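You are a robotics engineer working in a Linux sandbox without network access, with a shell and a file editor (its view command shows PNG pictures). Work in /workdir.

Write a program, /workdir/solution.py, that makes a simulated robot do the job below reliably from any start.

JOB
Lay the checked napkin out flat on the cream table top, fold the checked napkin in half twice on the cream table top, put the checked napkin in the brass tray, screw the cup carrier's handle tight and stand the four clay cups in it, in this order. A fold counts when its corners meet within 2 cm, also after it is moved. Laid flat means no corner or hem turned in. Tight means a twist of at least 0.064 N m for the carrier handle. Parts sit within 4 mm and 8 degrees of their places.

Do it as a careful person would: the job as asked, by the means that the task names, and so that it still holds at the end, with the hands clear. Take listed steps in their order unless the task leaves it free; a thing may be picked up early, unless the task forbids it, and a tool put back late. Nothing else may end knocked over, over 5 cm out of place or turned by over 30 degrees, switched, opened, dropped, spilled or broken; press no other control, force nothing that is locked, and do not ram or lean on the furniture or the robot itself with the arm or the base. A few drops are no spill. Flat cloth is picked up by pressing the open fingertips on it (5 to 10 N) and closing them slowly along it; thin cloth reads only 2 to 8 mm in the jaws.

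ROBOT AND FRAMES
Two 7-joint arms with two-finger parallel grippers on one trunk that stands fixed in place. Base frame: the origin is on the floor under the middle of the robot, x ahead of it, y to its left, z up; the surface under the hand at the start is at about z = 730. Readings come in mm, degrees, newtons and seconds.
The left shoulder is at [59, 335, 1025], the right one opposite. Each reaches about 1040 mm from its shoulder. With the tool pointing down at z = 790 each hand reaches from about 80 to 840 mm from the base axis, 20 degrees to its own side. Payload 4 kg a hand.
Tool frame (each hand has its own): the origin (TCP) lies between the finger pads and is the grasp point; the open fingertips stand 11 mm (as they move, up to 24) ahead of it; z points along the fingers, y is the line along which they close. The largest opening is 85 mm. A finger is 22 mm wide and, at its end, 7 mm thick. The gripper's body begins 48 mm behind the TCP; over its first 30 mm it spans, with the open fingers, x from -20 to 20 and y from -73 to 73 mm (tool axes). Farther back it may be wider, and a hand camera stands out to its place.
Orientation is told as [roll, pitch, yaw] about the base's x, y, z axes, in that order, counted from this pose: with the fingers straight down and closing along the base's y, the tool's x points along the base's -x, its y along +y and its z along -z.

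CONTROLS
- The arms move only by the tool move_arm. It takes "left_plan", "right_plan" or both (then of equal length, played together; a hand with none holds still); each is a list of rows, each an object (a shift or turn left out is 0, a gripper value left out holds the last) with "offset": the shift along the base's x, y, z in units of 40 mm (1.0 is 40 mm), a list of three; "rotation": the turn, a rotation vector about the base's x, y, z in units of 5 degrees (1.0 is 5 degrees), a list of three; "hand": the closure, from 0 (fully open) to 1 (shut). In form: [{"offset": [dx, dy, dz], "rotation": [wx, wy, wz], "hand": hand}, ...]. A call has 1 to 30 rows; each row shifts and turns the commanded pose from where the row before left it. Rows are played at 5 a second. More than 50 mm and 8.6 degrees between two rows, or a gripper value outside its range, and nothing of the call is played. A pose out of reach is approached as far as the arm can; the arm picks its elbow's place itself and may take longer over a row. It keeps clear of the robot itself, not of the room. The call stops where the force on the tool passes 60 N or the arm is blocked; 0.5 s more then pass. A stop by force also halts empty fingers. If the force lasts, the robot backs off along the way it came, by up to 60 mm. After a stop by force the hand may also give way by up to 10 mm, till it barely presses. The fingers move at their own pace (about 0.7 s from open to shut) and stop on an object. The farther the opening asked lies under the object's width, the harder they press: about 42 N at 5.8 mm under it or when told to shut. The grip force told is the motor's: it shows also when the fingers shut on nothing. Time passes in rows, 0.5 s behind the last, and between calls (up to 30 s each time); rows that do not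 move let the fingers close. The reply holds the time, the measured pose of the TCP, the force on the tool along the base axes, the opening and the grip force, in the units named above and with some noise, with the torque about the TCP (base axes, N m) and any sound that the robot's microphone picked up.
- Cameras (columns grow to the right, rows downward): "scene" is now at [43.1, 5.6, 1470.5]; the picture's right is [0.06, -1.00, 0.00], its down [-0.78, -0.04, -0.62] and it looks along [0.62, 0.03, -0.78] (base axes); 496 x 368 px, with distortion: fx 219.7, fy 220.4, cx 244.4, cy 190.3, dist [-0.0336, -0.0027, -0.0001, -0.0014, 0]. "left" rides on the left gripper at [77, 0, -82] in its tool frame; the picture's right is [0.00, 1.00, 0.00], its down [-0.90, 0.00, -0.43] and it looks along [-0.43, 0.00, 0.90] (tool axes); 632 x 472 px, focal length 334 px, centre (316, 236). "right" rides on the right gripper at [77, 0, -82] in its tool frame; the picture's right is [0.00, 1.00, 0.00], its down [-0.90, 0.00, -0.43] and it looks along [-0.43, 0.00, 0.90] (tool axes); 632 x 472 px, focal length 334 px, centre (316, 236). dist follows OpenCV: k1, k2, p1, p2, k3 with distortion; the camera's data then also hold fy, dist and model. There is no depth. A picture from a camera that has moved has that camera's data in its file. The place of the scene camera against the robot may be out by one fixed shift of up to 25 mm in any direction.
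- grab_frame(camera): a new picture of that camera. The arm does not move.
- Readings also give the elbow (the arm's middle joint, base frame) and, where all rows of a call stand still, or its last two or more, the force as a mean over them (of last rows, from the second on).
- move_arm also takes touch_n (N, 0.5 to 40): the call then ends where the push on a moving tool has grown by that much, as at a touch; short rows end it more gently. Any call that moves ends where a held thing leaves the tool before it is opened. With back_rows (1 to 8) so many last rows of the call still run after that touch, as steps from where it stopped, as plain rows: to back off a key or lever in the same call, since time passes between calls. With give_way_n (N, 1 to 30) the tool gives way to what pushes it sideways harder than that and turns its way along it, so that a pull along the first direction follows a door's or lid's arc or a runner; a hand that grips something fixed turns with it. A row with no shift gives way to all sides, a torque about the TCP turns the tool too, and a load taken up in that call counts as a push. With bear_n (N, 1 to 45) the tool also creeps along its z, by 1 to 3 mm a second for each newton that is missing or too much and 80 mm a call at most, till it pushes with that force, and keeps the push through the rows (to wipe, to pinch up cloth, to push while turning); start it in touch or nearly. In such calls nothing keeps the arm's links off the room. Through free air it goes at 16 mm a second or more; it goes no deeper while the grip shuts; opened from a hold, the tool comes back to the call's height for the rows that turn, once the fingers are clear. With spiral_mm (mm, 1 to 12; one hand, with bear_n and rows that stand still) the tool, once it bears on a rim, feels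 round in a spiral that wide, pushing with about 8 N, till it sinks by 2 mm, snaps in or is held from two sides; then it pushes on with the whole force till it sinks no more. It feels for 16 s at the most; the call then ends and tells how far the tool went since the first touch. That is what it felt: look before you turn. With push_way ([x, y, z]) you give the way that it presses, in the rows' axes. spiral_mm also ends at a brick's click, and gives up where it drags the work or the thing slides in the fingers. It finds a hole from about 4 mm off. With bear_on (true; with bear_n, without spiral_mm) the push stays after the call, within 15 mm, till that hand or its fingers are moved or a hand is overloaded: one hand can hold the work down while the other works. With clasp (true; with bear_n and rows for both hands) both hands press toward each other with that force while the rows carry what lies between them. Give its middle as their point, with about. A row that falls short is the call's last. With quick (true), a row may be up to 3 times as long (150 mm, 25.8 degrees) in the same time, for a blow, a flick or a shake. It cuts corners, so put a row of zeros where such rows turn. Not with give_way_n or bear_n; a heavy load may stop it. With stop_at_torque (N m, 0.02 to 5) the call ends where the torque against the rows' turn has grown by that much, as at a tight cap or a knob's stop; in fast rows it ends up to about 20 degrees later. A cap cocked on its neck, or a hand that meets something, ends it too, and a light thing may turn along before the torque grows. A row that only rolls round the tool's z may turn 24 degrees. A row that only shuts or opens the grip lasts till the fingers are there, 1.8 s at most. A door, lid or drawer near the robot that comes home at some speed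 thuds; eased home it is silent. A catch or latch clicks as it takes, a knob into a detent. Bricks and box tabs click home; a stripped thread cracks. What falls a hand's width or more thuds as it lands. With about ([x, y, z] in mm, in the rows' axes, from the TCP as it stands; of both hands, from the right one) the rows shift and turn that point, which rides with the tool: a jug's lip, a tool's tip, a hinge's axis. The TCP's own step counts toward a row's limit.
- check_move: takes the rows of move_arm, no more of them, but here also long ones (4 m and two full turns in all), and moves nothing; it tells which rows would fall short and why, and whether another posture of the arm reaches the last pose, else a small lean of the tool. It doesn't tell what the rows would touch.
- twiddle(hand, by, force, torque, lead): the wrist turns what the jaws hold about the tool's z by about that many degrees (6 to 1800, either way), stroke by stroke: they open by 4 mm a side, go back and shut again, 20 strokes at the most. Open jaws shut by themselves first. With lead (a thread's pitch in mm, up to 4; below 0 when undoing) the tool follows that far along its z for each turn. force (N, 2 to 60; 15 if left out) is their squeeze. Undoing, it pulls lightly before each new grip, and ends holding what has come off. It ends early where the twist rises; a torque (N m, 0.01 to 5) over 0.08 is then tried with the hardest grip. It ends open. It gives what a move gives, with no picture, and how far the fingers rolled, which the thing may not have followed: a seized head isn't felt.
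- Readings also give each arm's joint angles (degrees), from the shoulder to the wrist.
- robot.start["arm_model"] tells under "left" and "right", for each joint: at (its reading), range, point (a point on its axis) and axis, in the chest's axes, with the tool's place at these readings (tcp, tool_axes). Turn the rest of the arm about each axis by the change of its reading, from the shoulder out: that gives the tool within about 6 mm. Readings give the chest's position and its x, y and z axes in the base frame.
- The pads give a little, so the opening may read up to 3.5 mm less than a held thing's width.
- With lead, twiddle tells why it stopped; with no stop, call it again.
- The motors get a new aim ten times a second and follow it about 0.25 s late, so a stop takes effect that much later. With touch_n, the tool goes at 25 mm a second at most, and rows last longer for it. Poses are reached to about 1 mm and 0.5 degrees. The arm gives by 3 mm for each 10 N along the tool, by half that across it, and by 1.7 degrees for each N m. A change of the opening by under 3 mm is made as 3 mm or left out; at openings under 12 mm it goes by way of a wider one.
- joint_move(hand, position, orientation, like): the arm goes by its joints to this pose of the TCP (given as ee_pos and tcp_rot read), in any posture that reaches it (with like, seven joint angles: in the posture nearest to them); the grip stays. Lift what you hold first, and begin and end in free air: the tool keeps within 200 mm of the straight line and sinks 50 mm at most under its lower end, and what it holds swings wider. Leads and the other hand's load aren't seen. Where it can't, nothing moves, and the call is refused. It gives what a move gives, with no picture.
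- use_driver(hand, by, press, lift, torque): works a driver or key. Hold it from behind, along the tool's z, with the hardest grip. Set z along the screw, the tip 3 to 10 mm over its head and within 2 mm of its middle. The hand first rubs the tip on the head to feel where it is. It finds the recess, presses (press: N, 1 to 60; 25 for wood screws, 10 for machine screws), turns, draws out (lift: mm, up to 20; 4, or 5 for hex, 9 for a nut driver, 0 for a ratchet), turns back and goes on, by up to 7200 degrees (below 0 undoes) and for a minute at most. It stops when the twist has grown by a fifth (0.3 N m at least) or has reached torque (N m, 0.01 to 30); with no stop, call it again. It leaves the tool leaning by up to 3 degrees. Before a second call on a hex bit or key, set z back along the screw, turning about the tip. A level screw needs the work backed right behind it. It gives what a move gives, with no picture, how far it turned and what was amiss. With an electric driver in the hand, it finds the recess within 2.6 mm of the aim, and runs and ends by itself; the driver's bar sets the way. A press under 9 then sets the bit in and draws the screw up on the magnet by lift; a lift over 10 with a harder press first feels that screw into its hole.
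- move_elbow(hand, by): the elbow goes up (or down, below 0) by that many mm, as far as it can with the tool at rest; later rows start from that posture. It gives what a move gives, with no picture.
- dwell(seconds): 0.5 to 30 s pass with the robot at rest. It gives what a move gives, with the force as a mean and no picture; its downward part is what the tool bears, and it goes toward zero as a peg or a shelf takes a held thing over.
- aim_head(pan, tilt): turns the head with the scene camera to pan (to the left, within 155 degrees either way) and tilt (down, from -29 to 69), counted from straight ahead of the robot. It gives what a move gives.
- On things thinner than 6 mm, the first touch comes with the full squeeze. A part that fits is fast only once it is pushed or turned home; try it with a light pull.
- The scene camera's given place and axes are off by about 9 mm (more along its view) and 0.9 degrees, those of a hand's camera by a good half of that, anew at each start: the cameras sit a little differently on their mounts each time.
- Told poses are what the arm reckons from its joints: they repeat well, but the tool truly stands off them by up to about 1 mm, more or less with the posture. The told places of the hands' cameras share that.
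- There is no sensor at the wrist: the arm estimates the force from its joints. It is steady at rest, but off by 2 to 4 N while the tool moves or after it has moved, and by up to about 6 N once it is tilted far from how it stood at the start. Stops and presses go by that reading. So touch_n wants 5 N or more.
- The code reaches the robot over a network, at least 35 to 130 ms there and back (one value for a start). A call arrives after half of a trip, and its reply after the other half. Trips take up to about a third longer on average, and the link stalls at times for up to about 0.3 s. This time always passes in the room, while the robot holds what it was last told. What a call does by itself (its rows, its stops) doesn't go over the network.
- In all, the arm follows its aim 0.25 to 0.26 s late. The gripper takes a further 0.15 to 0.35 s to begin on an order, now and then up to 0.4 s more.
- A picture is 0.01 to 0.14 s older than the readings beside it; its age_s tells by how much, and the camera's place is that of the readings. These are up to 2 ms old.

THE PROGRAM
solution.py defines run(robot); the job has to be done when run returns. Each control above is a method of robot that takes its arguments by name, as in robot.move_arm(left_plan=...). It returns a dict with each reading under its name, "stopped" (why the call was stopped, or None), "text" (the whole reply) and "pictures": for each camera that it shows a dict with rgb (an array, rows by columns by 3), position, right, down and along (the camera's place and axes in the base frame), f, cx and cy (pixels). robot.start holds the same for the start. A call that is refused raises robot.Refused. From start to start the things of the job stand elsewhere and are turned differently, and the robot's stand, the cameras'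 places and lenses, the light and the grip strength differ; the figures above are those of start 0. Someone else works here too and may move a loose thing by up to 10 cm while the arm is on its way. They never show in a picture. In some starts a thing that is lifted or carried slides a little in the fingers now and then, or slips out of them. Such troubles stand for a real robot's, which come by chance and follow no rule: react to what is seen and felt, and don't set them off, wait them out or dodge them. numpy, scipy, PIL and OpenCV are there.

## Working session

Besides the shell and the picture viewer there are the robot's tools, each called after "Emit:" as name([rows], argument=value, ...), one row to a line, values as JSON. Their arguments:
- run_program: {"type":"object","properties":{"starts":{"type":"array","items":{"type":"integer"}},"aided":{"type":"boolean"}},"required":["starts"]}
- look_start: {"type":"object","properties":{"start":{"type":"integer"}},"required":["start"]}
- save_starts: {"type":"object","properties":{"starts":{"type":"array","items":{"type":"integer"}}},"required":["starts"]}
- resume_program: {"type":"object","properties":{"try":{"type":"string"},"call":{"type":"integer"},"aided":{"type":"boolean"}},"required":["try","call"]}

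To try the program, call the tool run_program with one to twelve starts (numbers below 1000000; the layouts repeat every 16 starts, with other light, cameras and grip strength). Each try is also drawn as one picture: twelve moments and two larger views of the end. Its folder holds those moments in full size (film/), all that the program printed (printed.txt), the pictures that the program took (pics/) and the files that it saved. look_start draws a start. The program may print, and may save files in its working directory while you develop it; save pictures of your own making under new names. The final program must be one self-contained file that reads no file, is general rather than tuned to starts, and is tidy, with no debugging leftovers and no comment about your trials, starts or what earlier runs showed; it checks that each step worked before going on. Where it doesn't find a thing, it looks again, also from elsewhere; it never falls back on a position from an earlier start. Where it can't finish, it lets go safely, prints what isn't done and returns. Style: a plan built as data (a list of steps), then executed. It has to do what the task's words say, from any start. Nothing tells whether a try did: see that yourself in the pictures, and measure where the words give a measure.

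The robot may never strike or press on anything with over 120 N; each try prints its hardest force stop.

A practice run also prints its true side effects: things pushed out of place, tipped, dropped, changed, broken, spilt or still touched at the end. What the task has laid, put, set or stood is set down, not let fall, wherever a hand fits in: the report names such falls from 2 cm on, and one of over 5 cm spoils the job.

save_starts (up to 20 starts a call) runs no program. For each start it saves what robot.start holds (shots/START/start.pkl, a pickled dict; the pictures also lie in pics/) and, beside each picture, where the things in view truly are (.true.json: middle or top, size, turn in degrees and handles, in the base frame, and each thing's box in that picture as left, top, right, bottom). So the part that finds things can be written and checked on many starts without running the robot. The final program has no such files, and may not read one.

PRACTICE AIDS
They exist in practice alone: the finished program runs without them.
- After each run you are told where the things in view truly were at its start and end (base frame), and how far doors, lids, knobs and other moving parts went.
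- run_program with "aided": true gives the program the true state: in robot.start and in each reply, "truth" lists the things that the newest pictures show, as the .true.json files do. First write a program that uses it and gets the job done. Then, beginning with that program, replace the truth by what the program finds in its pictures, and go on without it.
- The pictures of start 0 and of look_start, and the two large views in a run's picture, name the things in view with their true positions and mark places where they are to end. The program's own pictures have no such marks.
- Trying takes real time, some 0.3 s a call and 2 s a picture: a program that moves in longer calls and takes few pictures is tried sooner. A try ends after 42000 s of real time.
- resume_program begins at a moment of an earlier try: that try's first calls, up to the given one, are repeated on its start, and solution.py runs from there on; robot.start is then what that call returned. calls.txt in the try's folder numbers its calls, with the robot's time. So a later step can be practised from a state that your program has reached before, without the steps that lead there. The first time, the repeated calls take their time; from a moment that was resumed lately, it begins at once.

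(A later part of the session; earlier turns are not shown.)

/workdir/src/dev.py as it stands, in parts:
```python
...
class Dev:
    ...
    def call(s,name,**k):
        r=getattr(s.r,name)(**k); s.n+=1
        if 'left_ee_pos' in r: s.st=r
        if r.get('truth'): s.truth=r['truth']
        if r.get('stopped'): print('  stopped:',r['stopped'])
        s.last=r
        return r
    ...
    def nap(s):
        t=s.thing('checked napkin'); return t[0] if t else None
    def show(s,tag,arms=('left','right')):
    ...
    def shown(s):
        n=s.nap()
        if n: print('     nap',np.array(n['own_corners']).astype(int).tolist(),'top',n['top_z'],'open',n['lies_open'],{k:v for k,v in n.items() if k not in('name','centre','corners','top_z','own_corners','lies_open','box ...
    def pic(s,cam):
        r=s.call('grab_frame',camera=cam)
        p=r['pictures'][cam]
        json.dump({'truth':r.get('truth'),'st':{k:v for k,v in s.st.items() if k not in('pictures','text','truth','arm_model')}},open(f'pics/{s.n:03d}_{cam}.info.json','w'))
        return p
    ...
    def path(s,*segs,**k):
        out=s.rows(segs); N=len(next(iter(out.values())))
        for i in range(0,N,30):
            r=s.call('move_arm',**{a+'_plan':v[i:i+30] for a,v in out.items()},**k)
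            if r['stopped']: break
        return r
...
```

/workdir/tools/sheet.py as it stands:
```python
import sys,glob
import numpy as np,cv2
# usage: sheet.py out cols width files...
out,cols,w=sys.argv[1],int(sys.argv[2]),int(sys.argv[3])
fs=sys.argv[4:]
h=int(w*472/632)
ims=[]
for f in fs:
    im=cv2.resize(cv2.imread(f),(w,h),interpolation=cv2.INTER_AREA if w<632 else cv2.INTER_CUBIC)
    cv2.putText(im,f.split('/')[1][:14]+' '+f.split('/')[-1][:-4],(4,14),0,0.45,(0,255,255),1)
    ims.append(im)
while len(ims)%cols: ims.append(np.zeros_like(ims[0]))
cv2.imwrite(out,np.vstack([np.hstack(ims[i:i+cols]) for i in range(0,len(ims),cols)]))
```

View /workdir/viz/a.png

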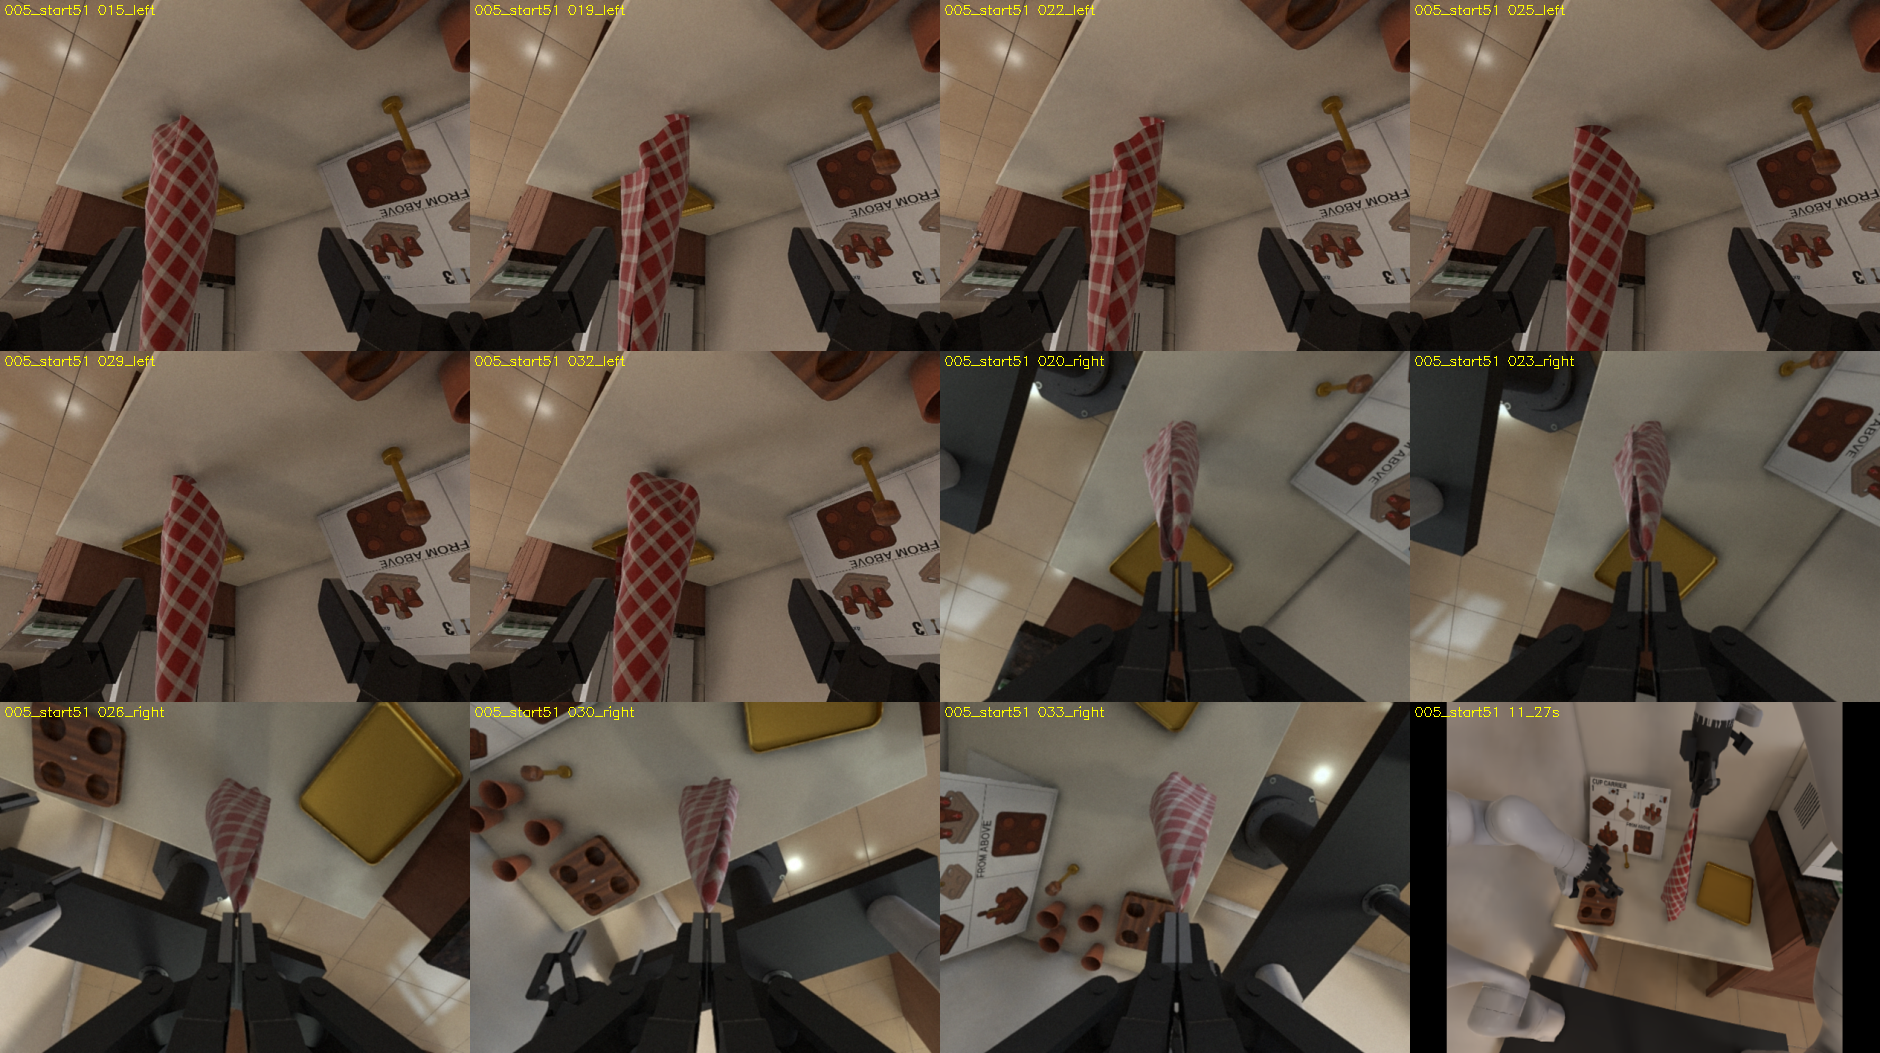

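```bash
cd /workdir; python3 -c "
import json,glob
for f in sorted(glob.glob('runs/004_start51/pics/*.info.json'))[:1]+sorted(glob.glob('runs/003_start5/pics/*.info.json'))[:3]+sorted(glob.glob('runs/005_start51/pics/*right.info.json')):
    s=json.load(open(f))['st']
    print(s['time_s'],[ (s[a+'_ee_pos'],s[a+'_tcp_rot'][2],s[a+'_joint angles'],s[a+'_elbow']) for a in ('left','right')])
"; python3 -c "import mujoco; print(mujoco.__version__)"; python3 - <<'EOF'
import pickle,numpy as np,cv2
d=pickle.load(open('/workdir/shots/3/start.pkl','rb'))
im=d['pictures']['right']['rgb'][240:,:,::-1]
im=(255*(im/255.)**0.6).astype(np.uint8)
cv2.imwrite('/workdir/viz/a.png',cv2.resize(im,None,fx=3,fy=3,interpolation=cv2.INTER_CUBIC))
EOF
```

```text
3.5 [([400.0, 330.7, 1049.8], 0.1, [58.2, 7.4, 66.7, 102.2, -7.1, 74.9, -169.9], [98.9, 283.9, 1441.0]), ([609.7, -116.9, 758.6], -18.0, [-4.7, 57.5, -35.4, 84.8, 27.9, 38.0, 126.5], [411.1, -365.0, 1254.0])]
2.4 [([399.5, 330.2, 1049.5], 0.0, [-27.7, 6.7, -30.7, 99.8, 3.5, 74.4, 176.2], [98.1, 356.9, 1443.0]), ([531.1, -14.8, 881.0], 0.0, [16.6, 47.6, -33.9, 73.2, 26.6, 66.8, 127.9], [356.9, -248.1, 1311.0])]
4.2 [([399.4, 330.2, 1049.5], 0.0, [-27.7, 6.7, -30.6, 99.8, 3.5, 74.4, 176.2], [98.1, 356.9, 1443.0]), ([560.2, -53.1, 819.4], 0.0, [12.5, 52.6, -32.2, 75.7, 29.3, 60.0, 130.8], [385.0, -264.0, 1283.1])]
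5.9 [([399.5, 330.2, 1049.4], 0.0, [-27.7, 6.7, -30.6, 99.8, 3.5, 74.4, 176.2], [98.1, 356.9, 1443.0]), ([512.3, -69.7, 770.5], -39.7, [17.5, 49.5, -20.9, 89.4, 22.5, 45.3, 92.6], [366.0, -239.9, 1300.0])]
15.3 [([401.0, 171.7, 1001.4], -48.0, [86.1, -15.3, 68.3, 131.3, -10.7, 26.1, -138.1], [62.0, 435.9, 1432.1]), ([492.8, -38.4, 1208.9], -2.4, [26.3, 35.9, -25.6, 27.5, 15.6, 117.0, 137.7], [282.0, -227.1, 1366.9])]
17.9 [([400.9, 171.7, 1001.4], -47.9, [86.2, -15.3, 68.3, 131.3, -10.8, 26.1, -138.1], [62.0, 435.9, 1432.1]), ([492.1, -38.3, 1208.8], -59.9, [32.4, 35.2, -5.6, 26.5, 3.5, 117.8, 84.8], [268.2, -205.1, 1368.9])]
19.2 [([400.9, 171.7, 1001.4], -47.9, [86.2, -15.3, 68.3, 131.3, -10.8, 26.1, -138.1], [62.0, 435.9, 1432.1]), ([492.3, -38.8, 1210.9], -67.3, [31.3, 35.3, -9.1, 26.3, 5.7, 117.8, 76.7], [270.0, -209.1, 1369.0])]
22.7 [([400.9, 171.7, 1001.4], -47.9, [86.2, -15.3, 68.3, 131.3, -10.8, 26.1, -138.1], [62.0, 435.9, 1432.1]), ([492.1, -39.2, 1212.6], -157.7, [31.8, 34.8, -7.8, 26.7, 5.2, 117.4, -13.4], [266.1, -209.0, 1371.1])]
24.9 [([401.0, 171.8, 1001.4], -47.9, [86.1, -15.3, 68.3, 131.3, -10.8, 26.0, -138.1], [62.0, 435.9, 1432.1]), ([492.6, -39.8, 1213.9], 153.8, [31.7, 34.9, -7.8, 26.2, 5.2, 117.7, -61.7], [267.0, -208.9, 1370.0])]
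27.1 [([400.9, 171.8, 1001.4], -47.9, [86.1, -15.3, 68.3, 131.3, -10.8, 26.1, -138.1], [62.0, 435.9, 1432.1]), ([491.8, -40.6, 1215.4], 110.7, [32.3, 34.6, -6.0, 26.3, 4.3, 117.8, -104.4], [264.1, -207.0, 1371.0])]
3.10.0
```

View /workdir/viz/a.png

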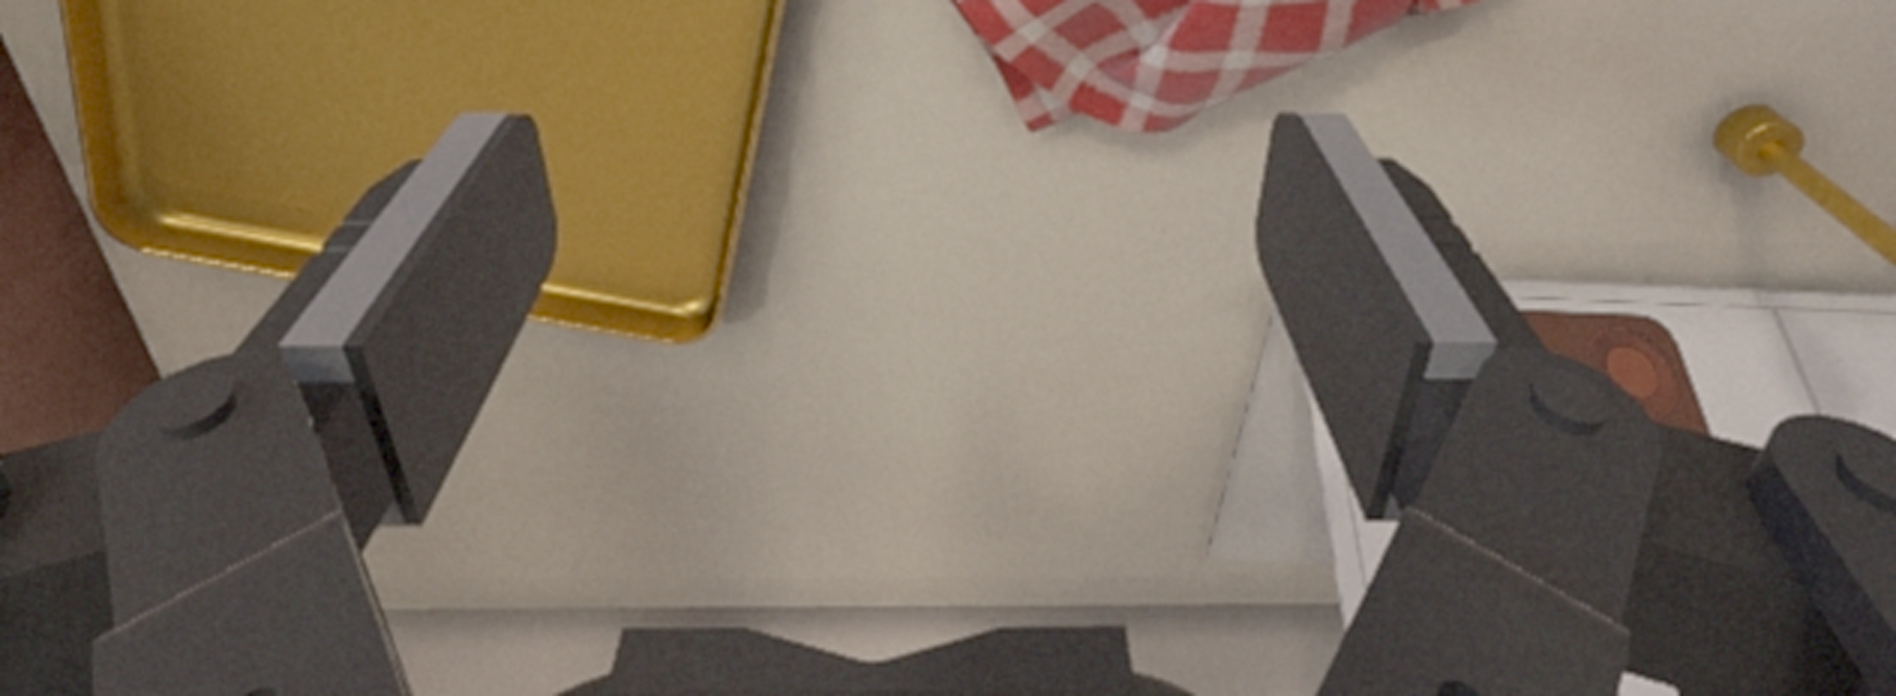

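Emit:
save_starts(starts=[16,17,18,19,20,21,22,23,24,25,26,27,28,29,30,31,35,51,67,83])

```text
shots/16: start.pkl, pics/000_scene.true.json, pics/000_right.true.json, pics/000_left.true.json
shots/17: start.pkl, pics/000_scene.true.json, pics/000_right.true.json, pics/000_left.true.json
shots/18: start.pkl, pics/000_scene.true.json, pics/000_right.true.json, pics/000_left.true.json
shots/19: start.pkl, pics/000_scene.true.json, pics/000_right.true.json, pics/000_left.true.json
shots/20: start.pkl, pics/000_scene.true.json, pics/000_right.true.json, pics/000_left.true.json
shots/21: start.pkl, pics/000_scene.true.json, pics/000_right.true.json, pics/000_left.true.json
shots/22: start.pkl, pics/000_scene.true.json, pics/000_right.true.json, pics/000_left.true.json
shots/23: start.pkl, pics/000_scene.true.json, pics/000_right.true.json, pics/000_left.true.json
shots/24: start.pkl, pics/000_scene.true.json, pics/000_right.true.json, pics/000_left.true.json
shots/25: start.pkl, pics/000_scene.true.json, pics/000_right.true.json, pics/000_left.true.json
shots/26: start.pkl, pics/000_scene.true.json, pics/000_right.true.json, pics/000_left.true.json
shots/27: start.pkl, pics/000_scene.true.json, pics/000_right.true.json, pics/000_left.true.json
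shots/28: start.pkl, pics/000_scene.true.json, pics/000_right.true.json, pics/000_left.true.json
shots/29: start.pkl, pics/000_scene.true.json, pics/000_right.true.json, pics/000_left.true.json
shots/30: start.pkl, pics/000_scene.true.json, pics/000_right.true.json, pics/000_left.true.json
shots/31: start.pkl, pics/000_scene.true.json, pics/000_right.true.json, pics/000_left.true.json
shots/35: start.pkl, pics/000_scene.true.json, pics/000_right.true.json, pics/000_left.true.json
shots/51: start.pkl, pics/000_scene.true.json, pics/000_right.true.json, pics/000_left.true.json
shots/67: start.pkl, pics/000_scene.true.json, pics/000_right.true.json, pics/000_left.true.json
shots/83: start.pkl, pics/000_scene.true.json, pics/000_right.true.json, pics/000_left.true.json
```

```bash
cd /workdir; python3 -c "
import pickle,os,json
for s in sorted(map(int,os.listdir('shots'))):
    d=pickle.load(open(f'shots/{s}/start.pkl','rb'))
    t=json.load(open(f'shots/{s}/pics/000_scene.true.json'))['things']
    print(s,[round(v) for v in d['left_ee_pos']],[round(v) for v in d['left_joint angles']],round(d['left_elbow'][1]),[round(v) for v in d['right_joint angles']],d['pictures']['left']['f'],t[0]['centre'],t[1]['top'][:2])
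"
```

```text
0 [465, 282, 1015] [-16, 18, -30, 94, 9, 71, 164] 370 [6, 33, -32, 74, 17, 78, 143] 333.7 [735.0, -14.0, 744.0] [720.0, 10.0]
1 [475, 264, 1068] [-26, 23, -52, 83, 18, 83, 154] 407 [9, 37, -33, 72, 20, 76, 139] 333.7 [676.0, -50.0, 746.0] [670.0, 10.0]
2 [565, 448, 986] [12, 36, 46, 77, -25, 78, -147] 284 [38, 18, -6, 90, 2, 72, 135] 333.7 [586.0, 86.0, 746.0] [670.0, 110.0]
3 [474, 268, 1016] [-23, 22, -44, 91, 16, 73, 156] 397 [5, 35, -34, 76, 20, 74, 141] 333.7 [605.0, -3.0, 746.0] [670.0, 10.0]
4 [479, 256, 1033] [-28, 27, -59, 87, 24, 79, 148] 428 [-15, 38, -52, 80, 30, 76, 141] 333.7 [550.0, -5.0, 747.0] [620.0, 10.0]
5 [483, 249, 999] [-12, 22, -32, 91, 12, 70, 158] 368 [-1, 32, -39, 76, 20, 79, 143] 333.7 [591.0, 26.0, 743.0] [670.0, 10.0]
6 [467, 279, 1060] [-35, 26, -64, 86, 23, 83, 150] 439 [8, 22, -32, 83, 12, 78, 140] 333.7 [600.0, 60.0, 744.0] [620.0, 60.0]
7 [500, 420, 1078] [14, 21, 39, 79, -13, 85, -156] 298 [38, 17, -6, 83, 2, 80, 135] 333.7 [562.0, 74.0, 745.0] [570.0, 60.0]
8 [457, 429, 1026] [19, 18, 45, 94, -13, 74, -152] 294 [50, 21, 4, 74, -2, 85, 134] 333.7 [649.0, 126.0, 745.0] [620.0, 110.0]
9 [549, 356, 985] [27, 34, 52, 83, -27, 76, -154] 228 [4, 33, -35, 70, 18, 82, 143] 333.7 [563.0, -7.0, 747.0] [620.0, 10.0]
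10 [497, 382, 1061] [33, 25, 62, 83, -22, 85, -151] 236 [10, 37, -32, 70, 19, 78, 139] 333.7 [714.0, 108.0, 747.0] [720.0, 110.0]
11 [513, 332, 981] [26, 26, 39, 91, -17, 69, -163] 255 [12, 21, -26, 79, 9, 83, 142] 333.7 [575.0, -41.0, 747.0] [670.0, 10.0]
12 [417, 194, 1084] [2, 11, -24, 88, 4, 82, 154] 334 [-4, 31, -41, 77, 20, 79, 143] 333.7 [635.0, -46.0, 745.0] [670.0, 10.0]
13 [524, 343, 992] [28, 28, 46, 88, -21, 73, -159] 241 [-14, 33, -50, 86, 26, 73, 141] 333.7 [630.0, -26.0, 745.0] [670.0, 10.0]
14 [500, 334, 1002] [-35, 29, -53, 89, 24, 74, 159] 450 [8, 35, -32, 70, 18, 80, 141] 333.7 [690.0, 59.0, 742.0] [720.0, 110.0]
15 [550, 360, 976] [18, 30, 34, 84, -18, 72, -161] 271 [2, 33, -37, 72, 19, 82, 142] 333.7 [682.0, 38.0, 747.0] [670.0, 60.0]
16 [526, 340, 999] [37, 33, 64, 87, -30, 79, -151] 195 [2, 34, -39, 73, 21, 80, 140] 333.7 [735.0, -15.0, 744.0] [720.0, 10.0]
17 [555, 323, 979] [-20, 32, -35, 81, 19, 72, 164] 413 [5, 36, -36, 74, 20, 77, 140] 333.7 [676.0, -50.0, 746.0] [670.0, 10.0]
18 [490, 391, 1055] [31, 24, 60, 85, -20, 82, -151] 247 [38, 18, -6, 89, 2, 73, 136] 333.7 [586.0, 86.0, 746.0] [670.0, 110.0]
19 [490, 234, 1042] [-16, 24, -43, 83, 16, 79, 152] 382 [0, 19, -37, 83, 11, 82, 143] 333.7 [605.0, -3.0, 746.0] [670.0, 10.0]
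20 [448, 307, 1059] [58, 22, 78, 93, -22, 82, -158] 196 [10, 34, -28, 72, 16, 77, 143] 333.7 [550.0, -5.0, 747.0] [620.0, 10.0]
21 [482, 251, 1017] [-10, 21, -29, 89, 10, 73, 159] 362 [5, 22, -35, 80, 12, 82, 140] 333.7 [591.0, 26.0, 743.0] [670.0, 10.0]
22 [540, 329, 992] [33, 33, 55, 84, -27, 77, -156] 212 [11, 36, -30, 68, 18, 80, 141] 333.7 [600.0, 60.0, 744.0] [620.0, 60.0]
23 [470, 415, 1057] [33, 24, 67, 88, -22, 83, -145] 243 [27, 27, -13, 79, 6, 75, 140] 333.7 [562.0, 74.0, 745.0] [570.0, 60.0]
24 [460, 511, 1086] [-2, 19, 32, 79, -10, 85, -146] 342 [47, 23, 0, 82, 0, 75, 132] 333.7 [649.0, 125.0, 745.0] [620.0, 110.0]
25 [452, 302, 1032] [-23, 16, -35, 94, 9, 74, 166] 379 [1, 34, -40, 74, 21, 79, 141] 333.7 [563.0, -7.0, 747.0] [620.0, 10.0]
26 [451, 304, 1033] [-45, 29, -74, 93, 28, 79, 148] 475 [43, 22, -3, 90, 1, 68, 134] 333.7 [714.0, 108.0, 747.0] [720.0, 110.0]
27 [483, 249, 1072] [-22, 23, -49, 81, 17, 84, 153] 396 [-10, 33, -47, 83, 24, 75, 141] 333.7 [575.0, -41.0, 747.0] [670.0, 10.0]
28 [492, 230, 1015] [-12, 24, -37, 87, 15, 74, 153] 372 [-10, 30, -48, 77, 22, 82, 144] 333.7 [635.0, -46.0, 745.0] [670.0, 10.0]
29 [459, 291, 1025] [57, 27, 78, 96, -27, 79, -156] 169 [21, 22, -16, 73, 6, 86, 143] 333.7 [630.0, -26.0, 745.0] [670.0, 10.0]
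30 [484, 398, 1085] [33, 24, 65, 82, -21, 88, -149] 243 [26, 30, -17, 81, 9, 71, 136] 333.7 [690.0, 59.0, 742.0] [720.0, 110.0]
31 [542, 437, 1028] [18, 32, 53, 77, -25, 83, -146] 268 [18, 23, -21, 76, 8, 82, 141] 333.7 [682.0, 38.0, 747.0] [670.0, 60.0]
35 [510, 353, 988] [40, 35, 71, 91, -34, 78, -144] 179 [-9, 33, -45, 84, 24, 73, 141] 333.7 [605.0, -3.0, 746.0] [670.0, 10.0]
51 [558, 413, 988] [22, 36, 56, 80, -30, 79, -146] 244 [-6, 34, -45, 80, 24, 76, 140] 333.7 [605.0, -3.0, 746.0] [670.0, 10.0]
67 [455, 297, 1039] [-20, 16, -32, 92, 9, 75, 167] 374 [-4, 34, -42, 81, 22, 74, 141] 333.7 [605.0, -3.0, 746.0] [670.0, 10.0]
83 [497, 307, 980] [-27, 27, -44, 92, 20, 69, 158] 421 [16, 22, -23, 78, 8, 82, 142] 333.7 [605.0, -3.0, 746.0] [670.0, 10.0]
```

```bash
cd /workdir
cat > src/motion.py <<'EOF'
from dataclasses import dataclass, replace

import numpy as np
from scipy.spatial.transform import Rotation

# --- Robot geometry (mm, degrees) ---
LEFT, RIGHT = "left", "right"
SHOULDER = {LEFT: np.array([60.0, 335.0, 1025.0]), RIGHT: np.array([60.0, -335.0, 1025.0])}
UPPER_ARM, FOREARM, WRIST_TO_TIP = 421.0, 314.4, 333.0
TCP_TO_TIP = 23.5                       # with the jaws nearly shut
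TOOL_DOWN = np.diag([-1.0, 1.0, -1.0])
UP = np.array([0.0, 0.0, 1.0])
OPEN, SHUT = 85.0, 0.0
ROWS_PER_S, ROWS_PER_CALL = 5.0, 30


class Trouble(Exception):
    """A step did not work out."""


def unit(v):
    v = np.asarray(v, float)
    return v / max(np.linalg.norm(v), 1e-9)


def heading(degrees):
    """Level unit vector with that azimuth."""
    return np.array([np.cos(np.radians(degrees)), np.sin(np.radians(degrees)), 0.0])


def azimuth(v):
    return float(np.degrees(np.arctan2(v[1], v[0])))


def wrap(degrees, period=360.0):
    return (degrees + period / 2) % period - period / 2


def at_height(p, z):
    return np.array([p[0], p[1], z], float)


def apart(p, q):
    """Level distance of two points."""
    return float(np.hypot(p[0] - q[0], p[1] - q[1]))


def closure(width):
    return float(np.interp(width, [0, 9.5, 16.8, 33.8, 42.3, 85.1], [1, 0.9, 0.8, 0.6, 0.5, 0]))


@dataclass(frozen=True)
class Pose:
    """A hand's place: the point between the shut fingertips, the yaw, and the lean
    (a level vector in degrees, toward where the fingers point). The hand camera
    looks along the yaw's heading; the jaws close across it."""
    tip: np.ndarray
    yaw: float
    lean: np.ndarray = (0.0, 0.0, 0.0)
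    width: float = None

    def axes(self):
        tilt = Rotation.from_rotvec([self.lean[1], -self.lean[0], 0], degrees=True)
        return (tilt * Rotation.from_euler("z", self.yaw, degrees=True)).as_matrix() @ TOOL_DOWN

    def tcp(self):
        return np.asarray(self.tip, float) - TCP_TO_TIP * self.axes()[:, 2]

    def but(self, **changes):
        return replace(self, **changes)

    def shifted(self, by):
        return replace(self, tip=np.asarray(self.tip, float) + by)


def arm_azimuth(side, pose):
    """Azimuth of the wrist from its shoulder."""
    return azimuth(pose.tip - WRIST_TO_TIP * pose.axes()[:, 2] - SHOULDER[side])


def wrist_margin(side, pose):
    """Degrees left before the last joint ends (the camera then faces its own shoulder)."""
    return abs(wrap(pose.yaw - arm_azimuth(side, pose))) - 5


def in_reach(side, pose):
    """Whether the arm, elbow up, gets there without stretching or cocking the wrist fully."""
    along = pose.axes()[:, 2]
    arm = pose.tip - WRIST_TO_TIP * along - SHOULDER[side]
    span = np.linalg.norm(arm)
    if not 260 < span < 722:
        return False
    bend = np.arccos((span ** 2 + FOREARM ** 2 - UPPER_ARM ** 2) / (2 * span * FOREARM))
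    rise = np.arcsin(arm[2] / span) - bend
    forearm = np.cos(rise) * heading(azimuth(arm)) + np.sin(rise) * UP
    return forearm @ along > np.cos(np.radians(108))


def reachable(side, pose, toward=None):
    """The pose, leaning outward (or along `toward`) as much as the reach asks for."""
    outward = heading(azimuth(pose.tip - SHOULDER[side]))
    way = outward if toward is None else toward * np.sign(toward @ outward)
    for extra in np.arange(0, 46, 1.5):
        leaning = pose.but(lean=np.asarray(pose.lean) + extra * way)
        if in_reach(side, leaning):
            return leaning
    raise Trouble(f"{np.round(pose.tip).tolist()} is out of the {side} hand's reach")


@dataclass
class Leg:
    """One straight stretch for one hand or both."""
    goals: dict
    speed: float = 240.0
    rows: int = 1


class Rig:
    """Moves the arms and keeps the newest readings."""

    def __init__(self, robot):
        self.robot = robot
        self.reading = robot.start

    def call(self, control, **arguments):
        reply = getattr(self.robot, control)(**arguments)
        if "left_ee_pos" in reply:
            self.reading = reply
        return reply

    def width(self, side):
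        return self.reading[f"{side}_width"]

    def pose(self, side):
        """The measured pose, its yaw counted through the last joint's range."""
        turn = Rotation.from_euler("xyz", self.reading[f"{side}_tcp_rot"], degrees=True)
        along = turn.apply(-UP)
        lean = unit(at_height(along, 0)) * np.degrees(np.arccos(np.clip(-along[2], -1, 1)))
        upright = Rotation.from_rotvec([-lean[1], lean[0], 0], degrees=True) * turn
        pose = Pose(np.array(self.reading[f"{side}_ee_pos"]) + TCP_TO_TIP * along,
                    azimuth(upright.apply([1, 0, 0])), lean)
        roll = self.reading[f"{side}_joint angles"][6] * (-1 if side == LEFT else 1)
        wound = arm_azimuth(side, pose) + 180 + roll
        return pose.but(yaw=wound + wrap(pose.yaw - wound))

    def rows(self, legs, quick):
        """The rows of move_arm that lead through these legs."""
        now = {side: self.pose(side) for leg in legs for side in leg.goals}
        plans = {side: [] for side in now}
        widths = {side: self.width(side) for side in now}
        for leg in legs:
            goals, count = dict(now), leg.rows
            for side, goal in leg.goals.items():
                middle = arm_azimuth(side, goal) + 180
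                goal = goals[side] = goal.but(yaw=middle + wrap(goal.yaw - middle))
                tilt = np.linalg.norm(np.subtract(goal.lean, now[side].lean))
                way = np.linalg.norm(goal.tip - now[side].tip) + TCP_TO_TIP * np.radians(tilt)
                turn = np.hypot(goal.yaw - now[side].yaw, tilt)
                count = max(count, way * ROWS_PER_S / leg.speed, turn / (16 if quick else 8))
            count = int(np.ceil(count))
            for side, start in now.items():
                goal, last = goals[side], start
                for share in np.arange(1, count + 1) / count:
                    here = Pose(start.tip + share * (goal.tip - start.tip),
                                start.yaw + share * (goal.yaw - start.yaw),
                                start.lean + share * np.subtract(goal.lean, start.lean))
                    turn = Rotation.from_matrix(here.axes() @ last.axes().T).as_rotvec(degrees=True)
                    row = {"offset": ((here.tcp() - last.tcp()) / 40).tolist(),
                           "rotation": (turn / 5).tolist()}
                    if goal.width is not None:
                        row["hand"] = closure(widths[side] + share * (goal.width - widths[side]))
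                    plans[side].append(row)
                    last = here
                if goal.width is not None:
                    widths[side] = goal.width
                now[side] = last
        return plans

    def move(self, *legs, **options):
        """Plays the legs; returns why the arms were stopped, or None."""
        plans = self.rows(legs, options.get("quick"))
        for first in range(0, len(next(iter(plans.values()))), ROWS_PER_CALL):
            part = {f"{side}_plan": rows[first:first + ROWS_PER_CALL] for side, rows in plans.items()}
            stopped = self.call("move_arm", **part, **options)["stopped"]
            if stopped:
                return stopped
        return None
EOF
cat > src/dev2.py <<'EOF'
"""Development rig: logs calls, saves pictures with truth."""
import json, os, time, pickle
import numpy as np
from motion import *
def startno(): return int(os.getcwd().split('start')[-1].split('_')[0])
class DevRig(Rig):
    def __init__(s,robot):
        super().__init__(robot); s.n=0; s.truth={}; s.t0=time.time(); s.take(robot.start)
        if 'left_ee_pos' not in s.reading: s.call('dwell',seconds=0.5)
    def take(s,r):
        by={}
        for t in r.get('truth') or []: by.setdefault(t['name'],[]).append(t)
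        s.truth.update(by)
    def call(s,control,**k):
        r=super().call(control,**k); s.n+=1; s.take(r)
        if r.get('stopped') and 'as was asked' not in r['stopped']: print('  stopped:',r['stopped'][:150])
        for cam,p in r.get('pictures',{}).items():
            os.makedirs('shots',exist_ok=True)
            pickle.dump({'pic':p,'cam':cam,'truth':r.get('truth'),'reading':{k:v for k,v in s.reading.items() if k not in('pictures','text','truth','arm_model')}},open(f'shots/{s.n:03d}_{cam}.pkl','wb'))
        return r
    def pic(s,cam): return s.call('grab_frame',camera=cam)['pictures'][cam]
    def thing(s,name): return s.truth[name][0]
    def corners(s): return np.array(s.thing('checked napkin')['own_corners'])
    def show(s,tag,arms=(LEFT,RIGHT),nap=True):
        o=f"[{s.n}] t={s.reading['time_s']} rt={time.time()-s.t0:.0f} {tag}:"
        for a in arms:
            p=s.pose(a); r=s.reading
            o+=f" {a[0].upper()}{np.round(p.tip).astype(int).tolist()} y{p.yaw:.0f} l{np.linalg.norm(p.lean):.0f} w{r[a+'_width']} F{np.round(r[a+'_wrist_force']).astype(int).tolist()} j3={r[a+'_joint angles'][2]:.0f} ey={r[a+'_elbow'][1]:.0f}"
        if nap: o+=f" nap{s.corners().astype(int).tolist()} {s.thing('checked napkin')['lies_open']}"
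        print(o.replace(', ',','))
EOF
cat > solution.py <<'EOF'
import sys; sys.path.insert(0,'/workdir/src')
from dev2 import *
Z=730.
def pinch(d,poses):
    d.move(Leg({s:p.but(tip=at_height(p.tip,Z+45)) for s,p in poses.items()}),Leg({s:p.but(tip=at_height(p.tip,Z+10)) for s,p in poses.items()},speed=120),quick=True)
    now={s:d.pose(s) for s in poses}
    d.move(Leg(now,rows=2),Leg({s:p.but(width=0) for s,p in now.items()},rows=6),bear_n=7)
def run(robot):
    d=DevRig(robot); v=startno()//16
    T=at_height(d.thing('cream table top')['top'],0)
    def P(x,y,z): return T+[x,y,Z+z]
    tr=d.thing('brass tray'); th=wrap(tr['yaw'],90); c=np.array(tr['centre'])
    g=Pose(at_height(c-121*heading(th),790),th-90,width=36)
    d.move(Leg({RIGHT:g.but(tip=at_height(g.tip,900)),LEFT:Pose(np.array([450,200,1050.]),90)}),Leg({RIGHT:g}),Leg({RIGHT:g.but(tip=at_height(g.tip,740))},speed=120),quick=True); d.show('at tray')
    d.call('move_elbow',hand=LEFT,by=200); d.show('elbow')
    d.move(Leg({RIGHT:d.pose(RIGHT).but(width=0)},rows=3)); d.show('tray grip',[RIGHT],0)
    goal=reachable(RIGHT,Pose(at_height([T[0]+62,c[1]],741),-90))
    d.move(Leg({RIGHT:goal},speed=120)); d.pic(RIGHT); d.show('tray moved',[RIGHT],0); print(d.thing('brass tray'))
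    cs=d.corners(); ax=azimuth(cs[0]-cs[2])+26
    p=cs[2]+45*heading(ax-90)+24*heading(ax)
    d.move(Leg({RIGHT:d.pose(RIGHT).but(width=30)},rows=2),Leg({RIGHT:d.pose(RIGHT).shifted([0,0,70])}))
    pinch(d,{RIGHT:reachable(RIGHT,Pose(p,ax+90,width=30))}); d.pic(RIGHT); d.show('P',[RIGHT])
    r=d.pose(RIGHT)
    d.move(Leg({RIGHT:r.shifted([0,0,100])},speed=150),Leg({RIGHT:reachable(RIGHT,r.but(tip=P(-170,0,440),yaw=270))},speed=200)); d.pic(RIGHT); d.show('hang',[RIGHT])
    d.move(Leg({RIGHT:reachable(RIGHT,r.but(tip=P(-170,-60,380),yaw=270))},speed=150),Leg({RIGHT:r.but(tip=P(-170,-200,230),yaw=270)},speed=150),Leg({RIGHT:r.but(tip=P(-170,-330,150),yaw=270),LEFT:Pose(P(-170,20,200),270,width=32)},speed=150),quick=True); d.pic(LEFT); d.show('drag')
EOF
```

```text
(no output)
```

Emit:
run_program(starts=[3,22], aided=true)

```text
start 3: the program ran to its end; ended at 27 s after 13 calls; force stops 0; side effects: tea napkin is still touched; picture: runs/007_start3/film.png
truly, at the start (base frame, mm): checked napkin middle [605.0, -3.0, 746.0], its own corners [[613.0, 113.0, 732.0], [589.0, 2.0, 730.0], [608.0, -122.0, 731.0], [643.0, 27.0, 730.0]], 17% lying open; cream table top top [670.0, 10.0, 730.0], turned -90.0 degrees; tea tray top [634.0, -299.0, 734.0], turned -104.0 degrees; cup carrier middle [458.0, 289.0, 753.0], turned -83.0 degrees; clay tea cup middle [569.0, 437.0, 762.0], turned 108.0 degrees; clay tea cup middle [604.0, 310.0, 762.0], turned 124.0 degrees; clay tea cup middle [685.0, 416.0, 762.0], turned -91.0 degrees; clay tea cup middle [702.0, 338.0, 762.0], turned -90.0 degrees; carrier handle middle [686.0, 210.0, 793.0], turned -114.0 degrees; brass tray middle [634.0, -299.0, 741.0], turned -104.0 degrees; carrier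 leaflet middle [862.0, 238.0, 863.0], turned -93.0 degrees
truly, at the end (base frame, mm): checked napkin middle [481.0, -234.0, 773.0], its own corners [[449.0, -82.0, 732.0], [454.0, -93.0, 743.0], [564.0, -299.0, 794.0], [532.0, -322.0, 787.0]], 21% lying open; cream table top top [670.0, 10.0, 730.0], turned -90.0 degrees; tea tray top [852.0, -301.0, 734.0], turned -90.0 degrees; cup carrier middle [458.0, 289.0, 753.0], turned -83.0 degrees; clay tea cup middle [569.0, 437.0, 762.0], turned 108.0 degrees; clay tea cup middle [604.0, 310.0, 762.0], turned 124.0 degrees; clay tea cup middle [685.0, 416.0, 762.0], turned -91.0 degrees; clay tea cup middle [702.0, 338.0, 762.0], turned -90.0 degrees; carrier handle middle [686.0, 210.0, 793.0], turned -114.0 degrees; brass tray middle [852.0, -301.0, 741.0], turned -90.0 degrees; microwave door middle [628.0, -704.0, 1051.0], turned to 0.0 degrees (shut 0.0, open 100.0); carrier leaflet middle [862.0, 238.0, 863.0], turned -93.0 degrees
truly, parts that move: microwave turntable turns from 0 (shut) to 90 (open) degrees: 0 at the start, 0 to 0 on the way, 0 at the end; microwave door turns from 0 (shut) to 100 (open) degrees: 0 at the start, 0 to 0 on the way, 0 at the end
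[1] t=3.2 rt=6 at tray: L[450,200,1050] y90 l0 w85.1 F[0,0,1] j3=23 ey=274 R[516,-269,739] y256 l0 w36.4 F[1,1,1] j3=-6 ey=-318 nap[[613,113,732],[589,2,730],[608,-122,731],[643,27,730]] 0.17
[2] t=4.1 rt=8 elbow: L[450,200,1050] y90 l0 w85.1 F[-1,0,1] j3=23 ey=274 R[517,-269,740] y256 l0 w36.4 F[1,1,1] j3=-6 ey=-319 nap[[613,113,732],[589,2,730],[608,-122,731],[643,27,730]] 0.17
[3] t=6.1 rt=12 tray grip: R[517,-269,740] y256 l0 w2.8 F[1,0,1] j3=-6 ey=-319
[5] t=8.7 rt=21 tray moved: R[731,-299,740] y270 l0 w2.8 F[-2,1,-2] j3=-11 ey=-342
{'name': 'brass tray', 'centre': [852.0, -301.0, 741.0], 'size': [245.0, 245.0, 22.0], 'yaw': -90.0, 'tilt': 0, 'foot_top_z': [730.0, 752.0]}
[9] t=17.6 rt=92 P: R[640,-80,732] y205 l0 w2.0 F[1,2,6] j3=38 ey=-95 nap[[617,109,732],[594,-2,730],[611,-127,731],[655,24,730]] 0.17
[11] t=21.0 rt=136 hang: R[499,8,1166] y270 l6 w2.0 F[1,1,-2] j3=31 ey=-159 nap[[438,60,830],[475,58,852],[554,36,1082],[539,-6,1083]] 0.08
[13] t=26.6 rt=195 drag: L[500,30,930] y270 l0 w32.8 F[0,1,2] j3=106 ey=-38 R[501,-320,879] y270 l0 w2.0 F[1,3,-1] j3=33 ey=-253 nap[[449,-82,732],[454,-93,743],[564,-300,795],[532,-322,787]] 0.21

start 22: the program ran to its end; ended at 36 s after 13 calls; force stops 0; side effects: tea napkin is still touched; picture: runs/007_start22/film.png
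truly, at the start (base frame, mm): checked napkin middle [600.0, 60.0, 744.0], its own corners [[685.0, 146.0, 731.0], [582.0, 100.0, 731.0], [510.0, -40.0, 731.0], [644.0, 30.0, 733.0]], 17% lying open; cream table top top [620.0, 60.0, 730.0], turned -90.0 degrees; tea tray top [544.0, -261.0, 734.0], turned -93.0 degrees; cup carrier middle [456.0, 259.0, 753.0], turned -174.0 degrees; clay tea cup middle [533.0, 439.0, 762.0], turned -114.0 degrees; clay tea cup middle [642.0, 255.0, 762.0], turned -108.0 degrees; clay tea cup middle [371.0, 427.0, 762.0], turned 178.0 degrees; clay tea cup middle [659.0, 364.0, 762.0], turned -91.0 degrees; carrier handle middle [588.0, 349.0, 793.0], turned -87.0 degrees; brass tray middle [544.0, -261.0, 741.0], turned -93.0 degrees; carrier leaflet middle [812.0, 274.0, 863.0], turned -87.0 degrees
truly, at the end (base frame, mm): checked napkin middle [447.0, -181.0, 778.0], its own corners [[437.0, -11.0, 733.0], [517.0, -117.0, 731.0], [465.0, -307.0, 858.0], [485.0, -268.0, 785.0]], 22% lying open; cream table top top [620.0, 60.0, 730.0], turned -90.0 degrees; tea tray top [803.0, -260.0, 734.0], turned -90.0 degrees; cup carrier middle [456.0, 259.0, 753.0], turned -174.0 degrees; clay tea cup middle [533.0, 439.0, 762.0], turned -114.0 degrees; clay tea cup middle [371.0, 427.0, 762.0], turned 178.0 degrees; clay tea cup middle [659.0, 364.0, 762.0], turned -91.0 degrees; carrier handle middle [588.0, 349.0, 793.0], turned -87.0 degrees; brass tray middle [803.0, -260.0, 741.0], turned -90.0 degrees; carrier leaflet middle [812.0, 274.0, 863.0], turned -87.0 degrees; microwave door middle [578.0, -654.0, 1051.0], turned to 0.0 degrees (shut 0.0, open 100.0)
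truly, parts that move: microwave turntable turns from 0 (shut) to 90 (open) degrees: 0 at the start, 0 to 0 on the way, 0 at the end; microwave door turns from 0 (shut) to 100 (open) degrees: 0 at the start, 0 to 0 on the way, 0 at the end
[1] t=5.4 rt=11 at tray: L[450,200,1050] y90 l0 w85.2 F[1,0,-1] j3=-102 ey=482 R[423,-255,739] y267 l0 w36.0 F[1,-1,-1] j3=-6 ey=-304 nap[[685,146,731],[582,100,731],[510,-40,731],[644,30,733]] 0.17
[2] t=8.0 rt=16 elbow: L[450,200,1050] y90 l0 w85.2 F[0,-2,0] j3=-46 ey=369 R[423,-255,739] y267 l0 w36.0 F[1,-1,-1] j3=-6 ey=-304 nap[[685,146,731],[582,100,731],[510,-40,731],[644,30,733]] 0.17
[3] t=9.9 rt=20 tray grip: R[423,-255,739] y267 l0 w2.8 F[0,-2,0] j3=-6 ey=-304
[5] t=13.4 rt=33 tray moved: R[682,-261,740] y270 l0 w2.8 F[1,0,-2] j3=-8 ey=-317
{'name': 'brass tray', 'centre': [803.0, -260.0, 741.0], 'size': [245.0, 245.0, 22.0], 'yaw': -90.0, 'tilt': 0, 'foot_top_z': [730.0, 753.0]}
[9] t=26.9 rt=166 P: R[562,-28,732] y163 l0 w3.5 F[0,0,6] j3=62 ey=3 nap[[685,145,731],[582,100,731],[520,-43,738],[644,28,731]] 0.17
[11] t=31.1 rt=221 hang: R[448,58,1165] y270 l6 w3.2 F[0,-1,-2] j3=54 ey=-113 nap[[430,100,817],[445,49,863],[472,22,1151],[459,24,1089]] 0.07
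[13] t=36.3 rt=281 drag: L[450,79,930] y270 l0 w32.8 F[0,-1,1] j3=87 ey=13 R[450,-269,879] y270 l0 w3.2 F[1,-1,0] j3=53 ey=-189 nap[[437,-11,733],[517,-117,731],[465,-307,858],[485,-268,785]] 0.22
```

```bash
cd /workdir; cat > tools/kin.py <<'EOF'
import sys,pickle; sys.path.insert(0,'/workdir/src')
from motion import *
def fk(m,q):
    R=np.eye(3); t=np.zeros(3); ax=[];pt=[]
    for a,p,q0,qq in zip(m['axis'],m['point'],m['at'],q):
        a=R@unit(a); p=R@np.array(p)+t; ax.append(a); pt.append(p)
        S=Rotation.from_rotvec(a*(qq-q0),degrees=True).as_matrix()
        R=S@R; t=S@(t-p)+p
    tcp=R@np.array(m['tcp'])+t
    return tcp,R@np.array(m['tool_axes']).T,np.array(ax),np.array(pt)
def follow(m,q,rows,w=np.ones(7),sub=2):
    q=np.array(q,float); p,R,_,_=fk(m,q)
    for r in rows:
        for _ in range(sub):
            p=p+np.array(r['offset'])*40/sub; R=Rotation.from_rotvec(np.array(r['rotation'])*5/sub,degrees=True).as_matrix()@R
            for it in range(3):
                c,C,ax,pt=fk(m,q)
                J=np.vstack([np.cross(ax,c-pt).T/1000,ax.T])
                e=np.r_[(p-c)/1000,Rotation.from_matrix(R@C.T).as_rotvec()]
                q+=np.degrees(w*(J.T@np.linalg.solve((J*w)@J.T+1e-6*np.eye(6),e)))
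    return q
if __name__=='__main__':
    for s in (3,22):
        st=pickle.load(open(f'shots/{s}/start.pkl','rb'))
        class Rb: start=st
        rig=Rig(Rb)
        rows=rig.rows([Leg({LEFT:Pose(np.array([450,200,1050.]),90)})],True)[LEFT]
        m=st['arm_model']['left']
        for w in (np.ones(7),np.array([1,1,1,1,.5,.5,.5]),np.array([1,1,1,1,1,1,.2])):
            q=follow(m,m['at'],rows,w); print(s,np.round(m['at']),np.round(q),np.round(fk(m,q)[3][3]))
EOF
python3 tools/kin.py; python3 -c "
import pickle,glob
for f in sorted(glob.glob('runs/007*/shots/*.pkl')):
    r=pickle.load(open(f,'rb'))['reading']; print(f,r['left_joint angles'],r['right_joint angles'])
"; python3 tools/sheet.py viz/a.png 4 470 $(for s in 3 22; do ls runs/007_start$s/pics/*_right.png | tail -2; ls runs/007_start$s/pics/*_left.png | tail -1; ls runs/007_start$s/film/11*; done)
```

```text
3 [-23.  22. -45.  91.  16.  73. 156.] [ -2.  16. -28.  85.   8.  81.  64.] [173. 341. 405.]
3 [-23.  22. -45.  91.  16.  73. 156.] [  7.  15. -15.  85.   4.  81.  68.] [164. 322. 408.]
3 [-23.  22. -45.  91.  16.  73. 156.] [36. 14. 24. 86. -6. 81. 78.] [148. 273. 407.]
22 [  33.   33.   55.   85.  -27.   77. -156.] [17. 14. -1. 85.  0. 81. 71.] [158. 305. 408.]
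22 [  33.   33.   55.   85.  -27.   77. -156.] [ -9.  18. -37.  84.  11.  82.  61.] [180. 355. 402.]
22 [  33.   33.   55.   85.  -27.   77. -156.] [  -7.   75. -141.   84.   73.  141.   -3.] [461. 394. 111.]
runs/007_start22/shots/005_right.pkl [-13.9, 19.3, -45.6, 84.1, 13.8, 82.5, 58.0] [2.9, 59.5, -7.9, 63.1, 8.3, 58.0, 78.5]
runs/007_start22/shots/009_right.pkl [-13.9, 19.3, -45.6, 84.1, 13.8, 82.5, 58.0] [59.3, 68.1, 62.2, 76.9, -60.7, 70.0, -10.0]
runs/007_start22/shots/011_right.pkl [-13.9, 19.3, -45.6, 84.1, 13.8, 82.4, 58.0] [64.0, 34.9, 54.1, 39.4, -32.2, 108.6, 59.8]
runs/007_start22/shots/013_left.pkl [77.4, 50.2, 87.1, 92.5, -50.0, 85.9, -77.4] [46.5, 28.0, 53.1, 110.4, -27.3, 54.8, 109.5]
runs/007_start3/shots/005_right.pkl [35.9, 13.9, 23.1, 86.2, -5.4, 81.0, 77.6] [-1.0, 66.3, -10.7, 47.6, 10.9, 66.9, 82.3]
runs/007_start3/shots/009_right.pkl [35.9, 13.9, 23.1, 86.1, -5.4, 81.0, 77.6] [39.2, 64.1, 38.2, 63.2, -38.6, 64.1, 23.7]
runs/007_start3/shots/011_right.pkl [35.9, 13.9, 23.1, 86.1, -5.4, 81.0, 77.6] [48.4, 33.3, 31.3, 36.3, -19.2, 107.2, 60.6]
runs/007_start3/shots/013_left.pkl [70.0, 69.8, 106.4, 77.8, -72.8, 109.2, -76.6] [23.7, 28.8, 33.1, 101.3, -19.1, 55.3, 107.2]
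```

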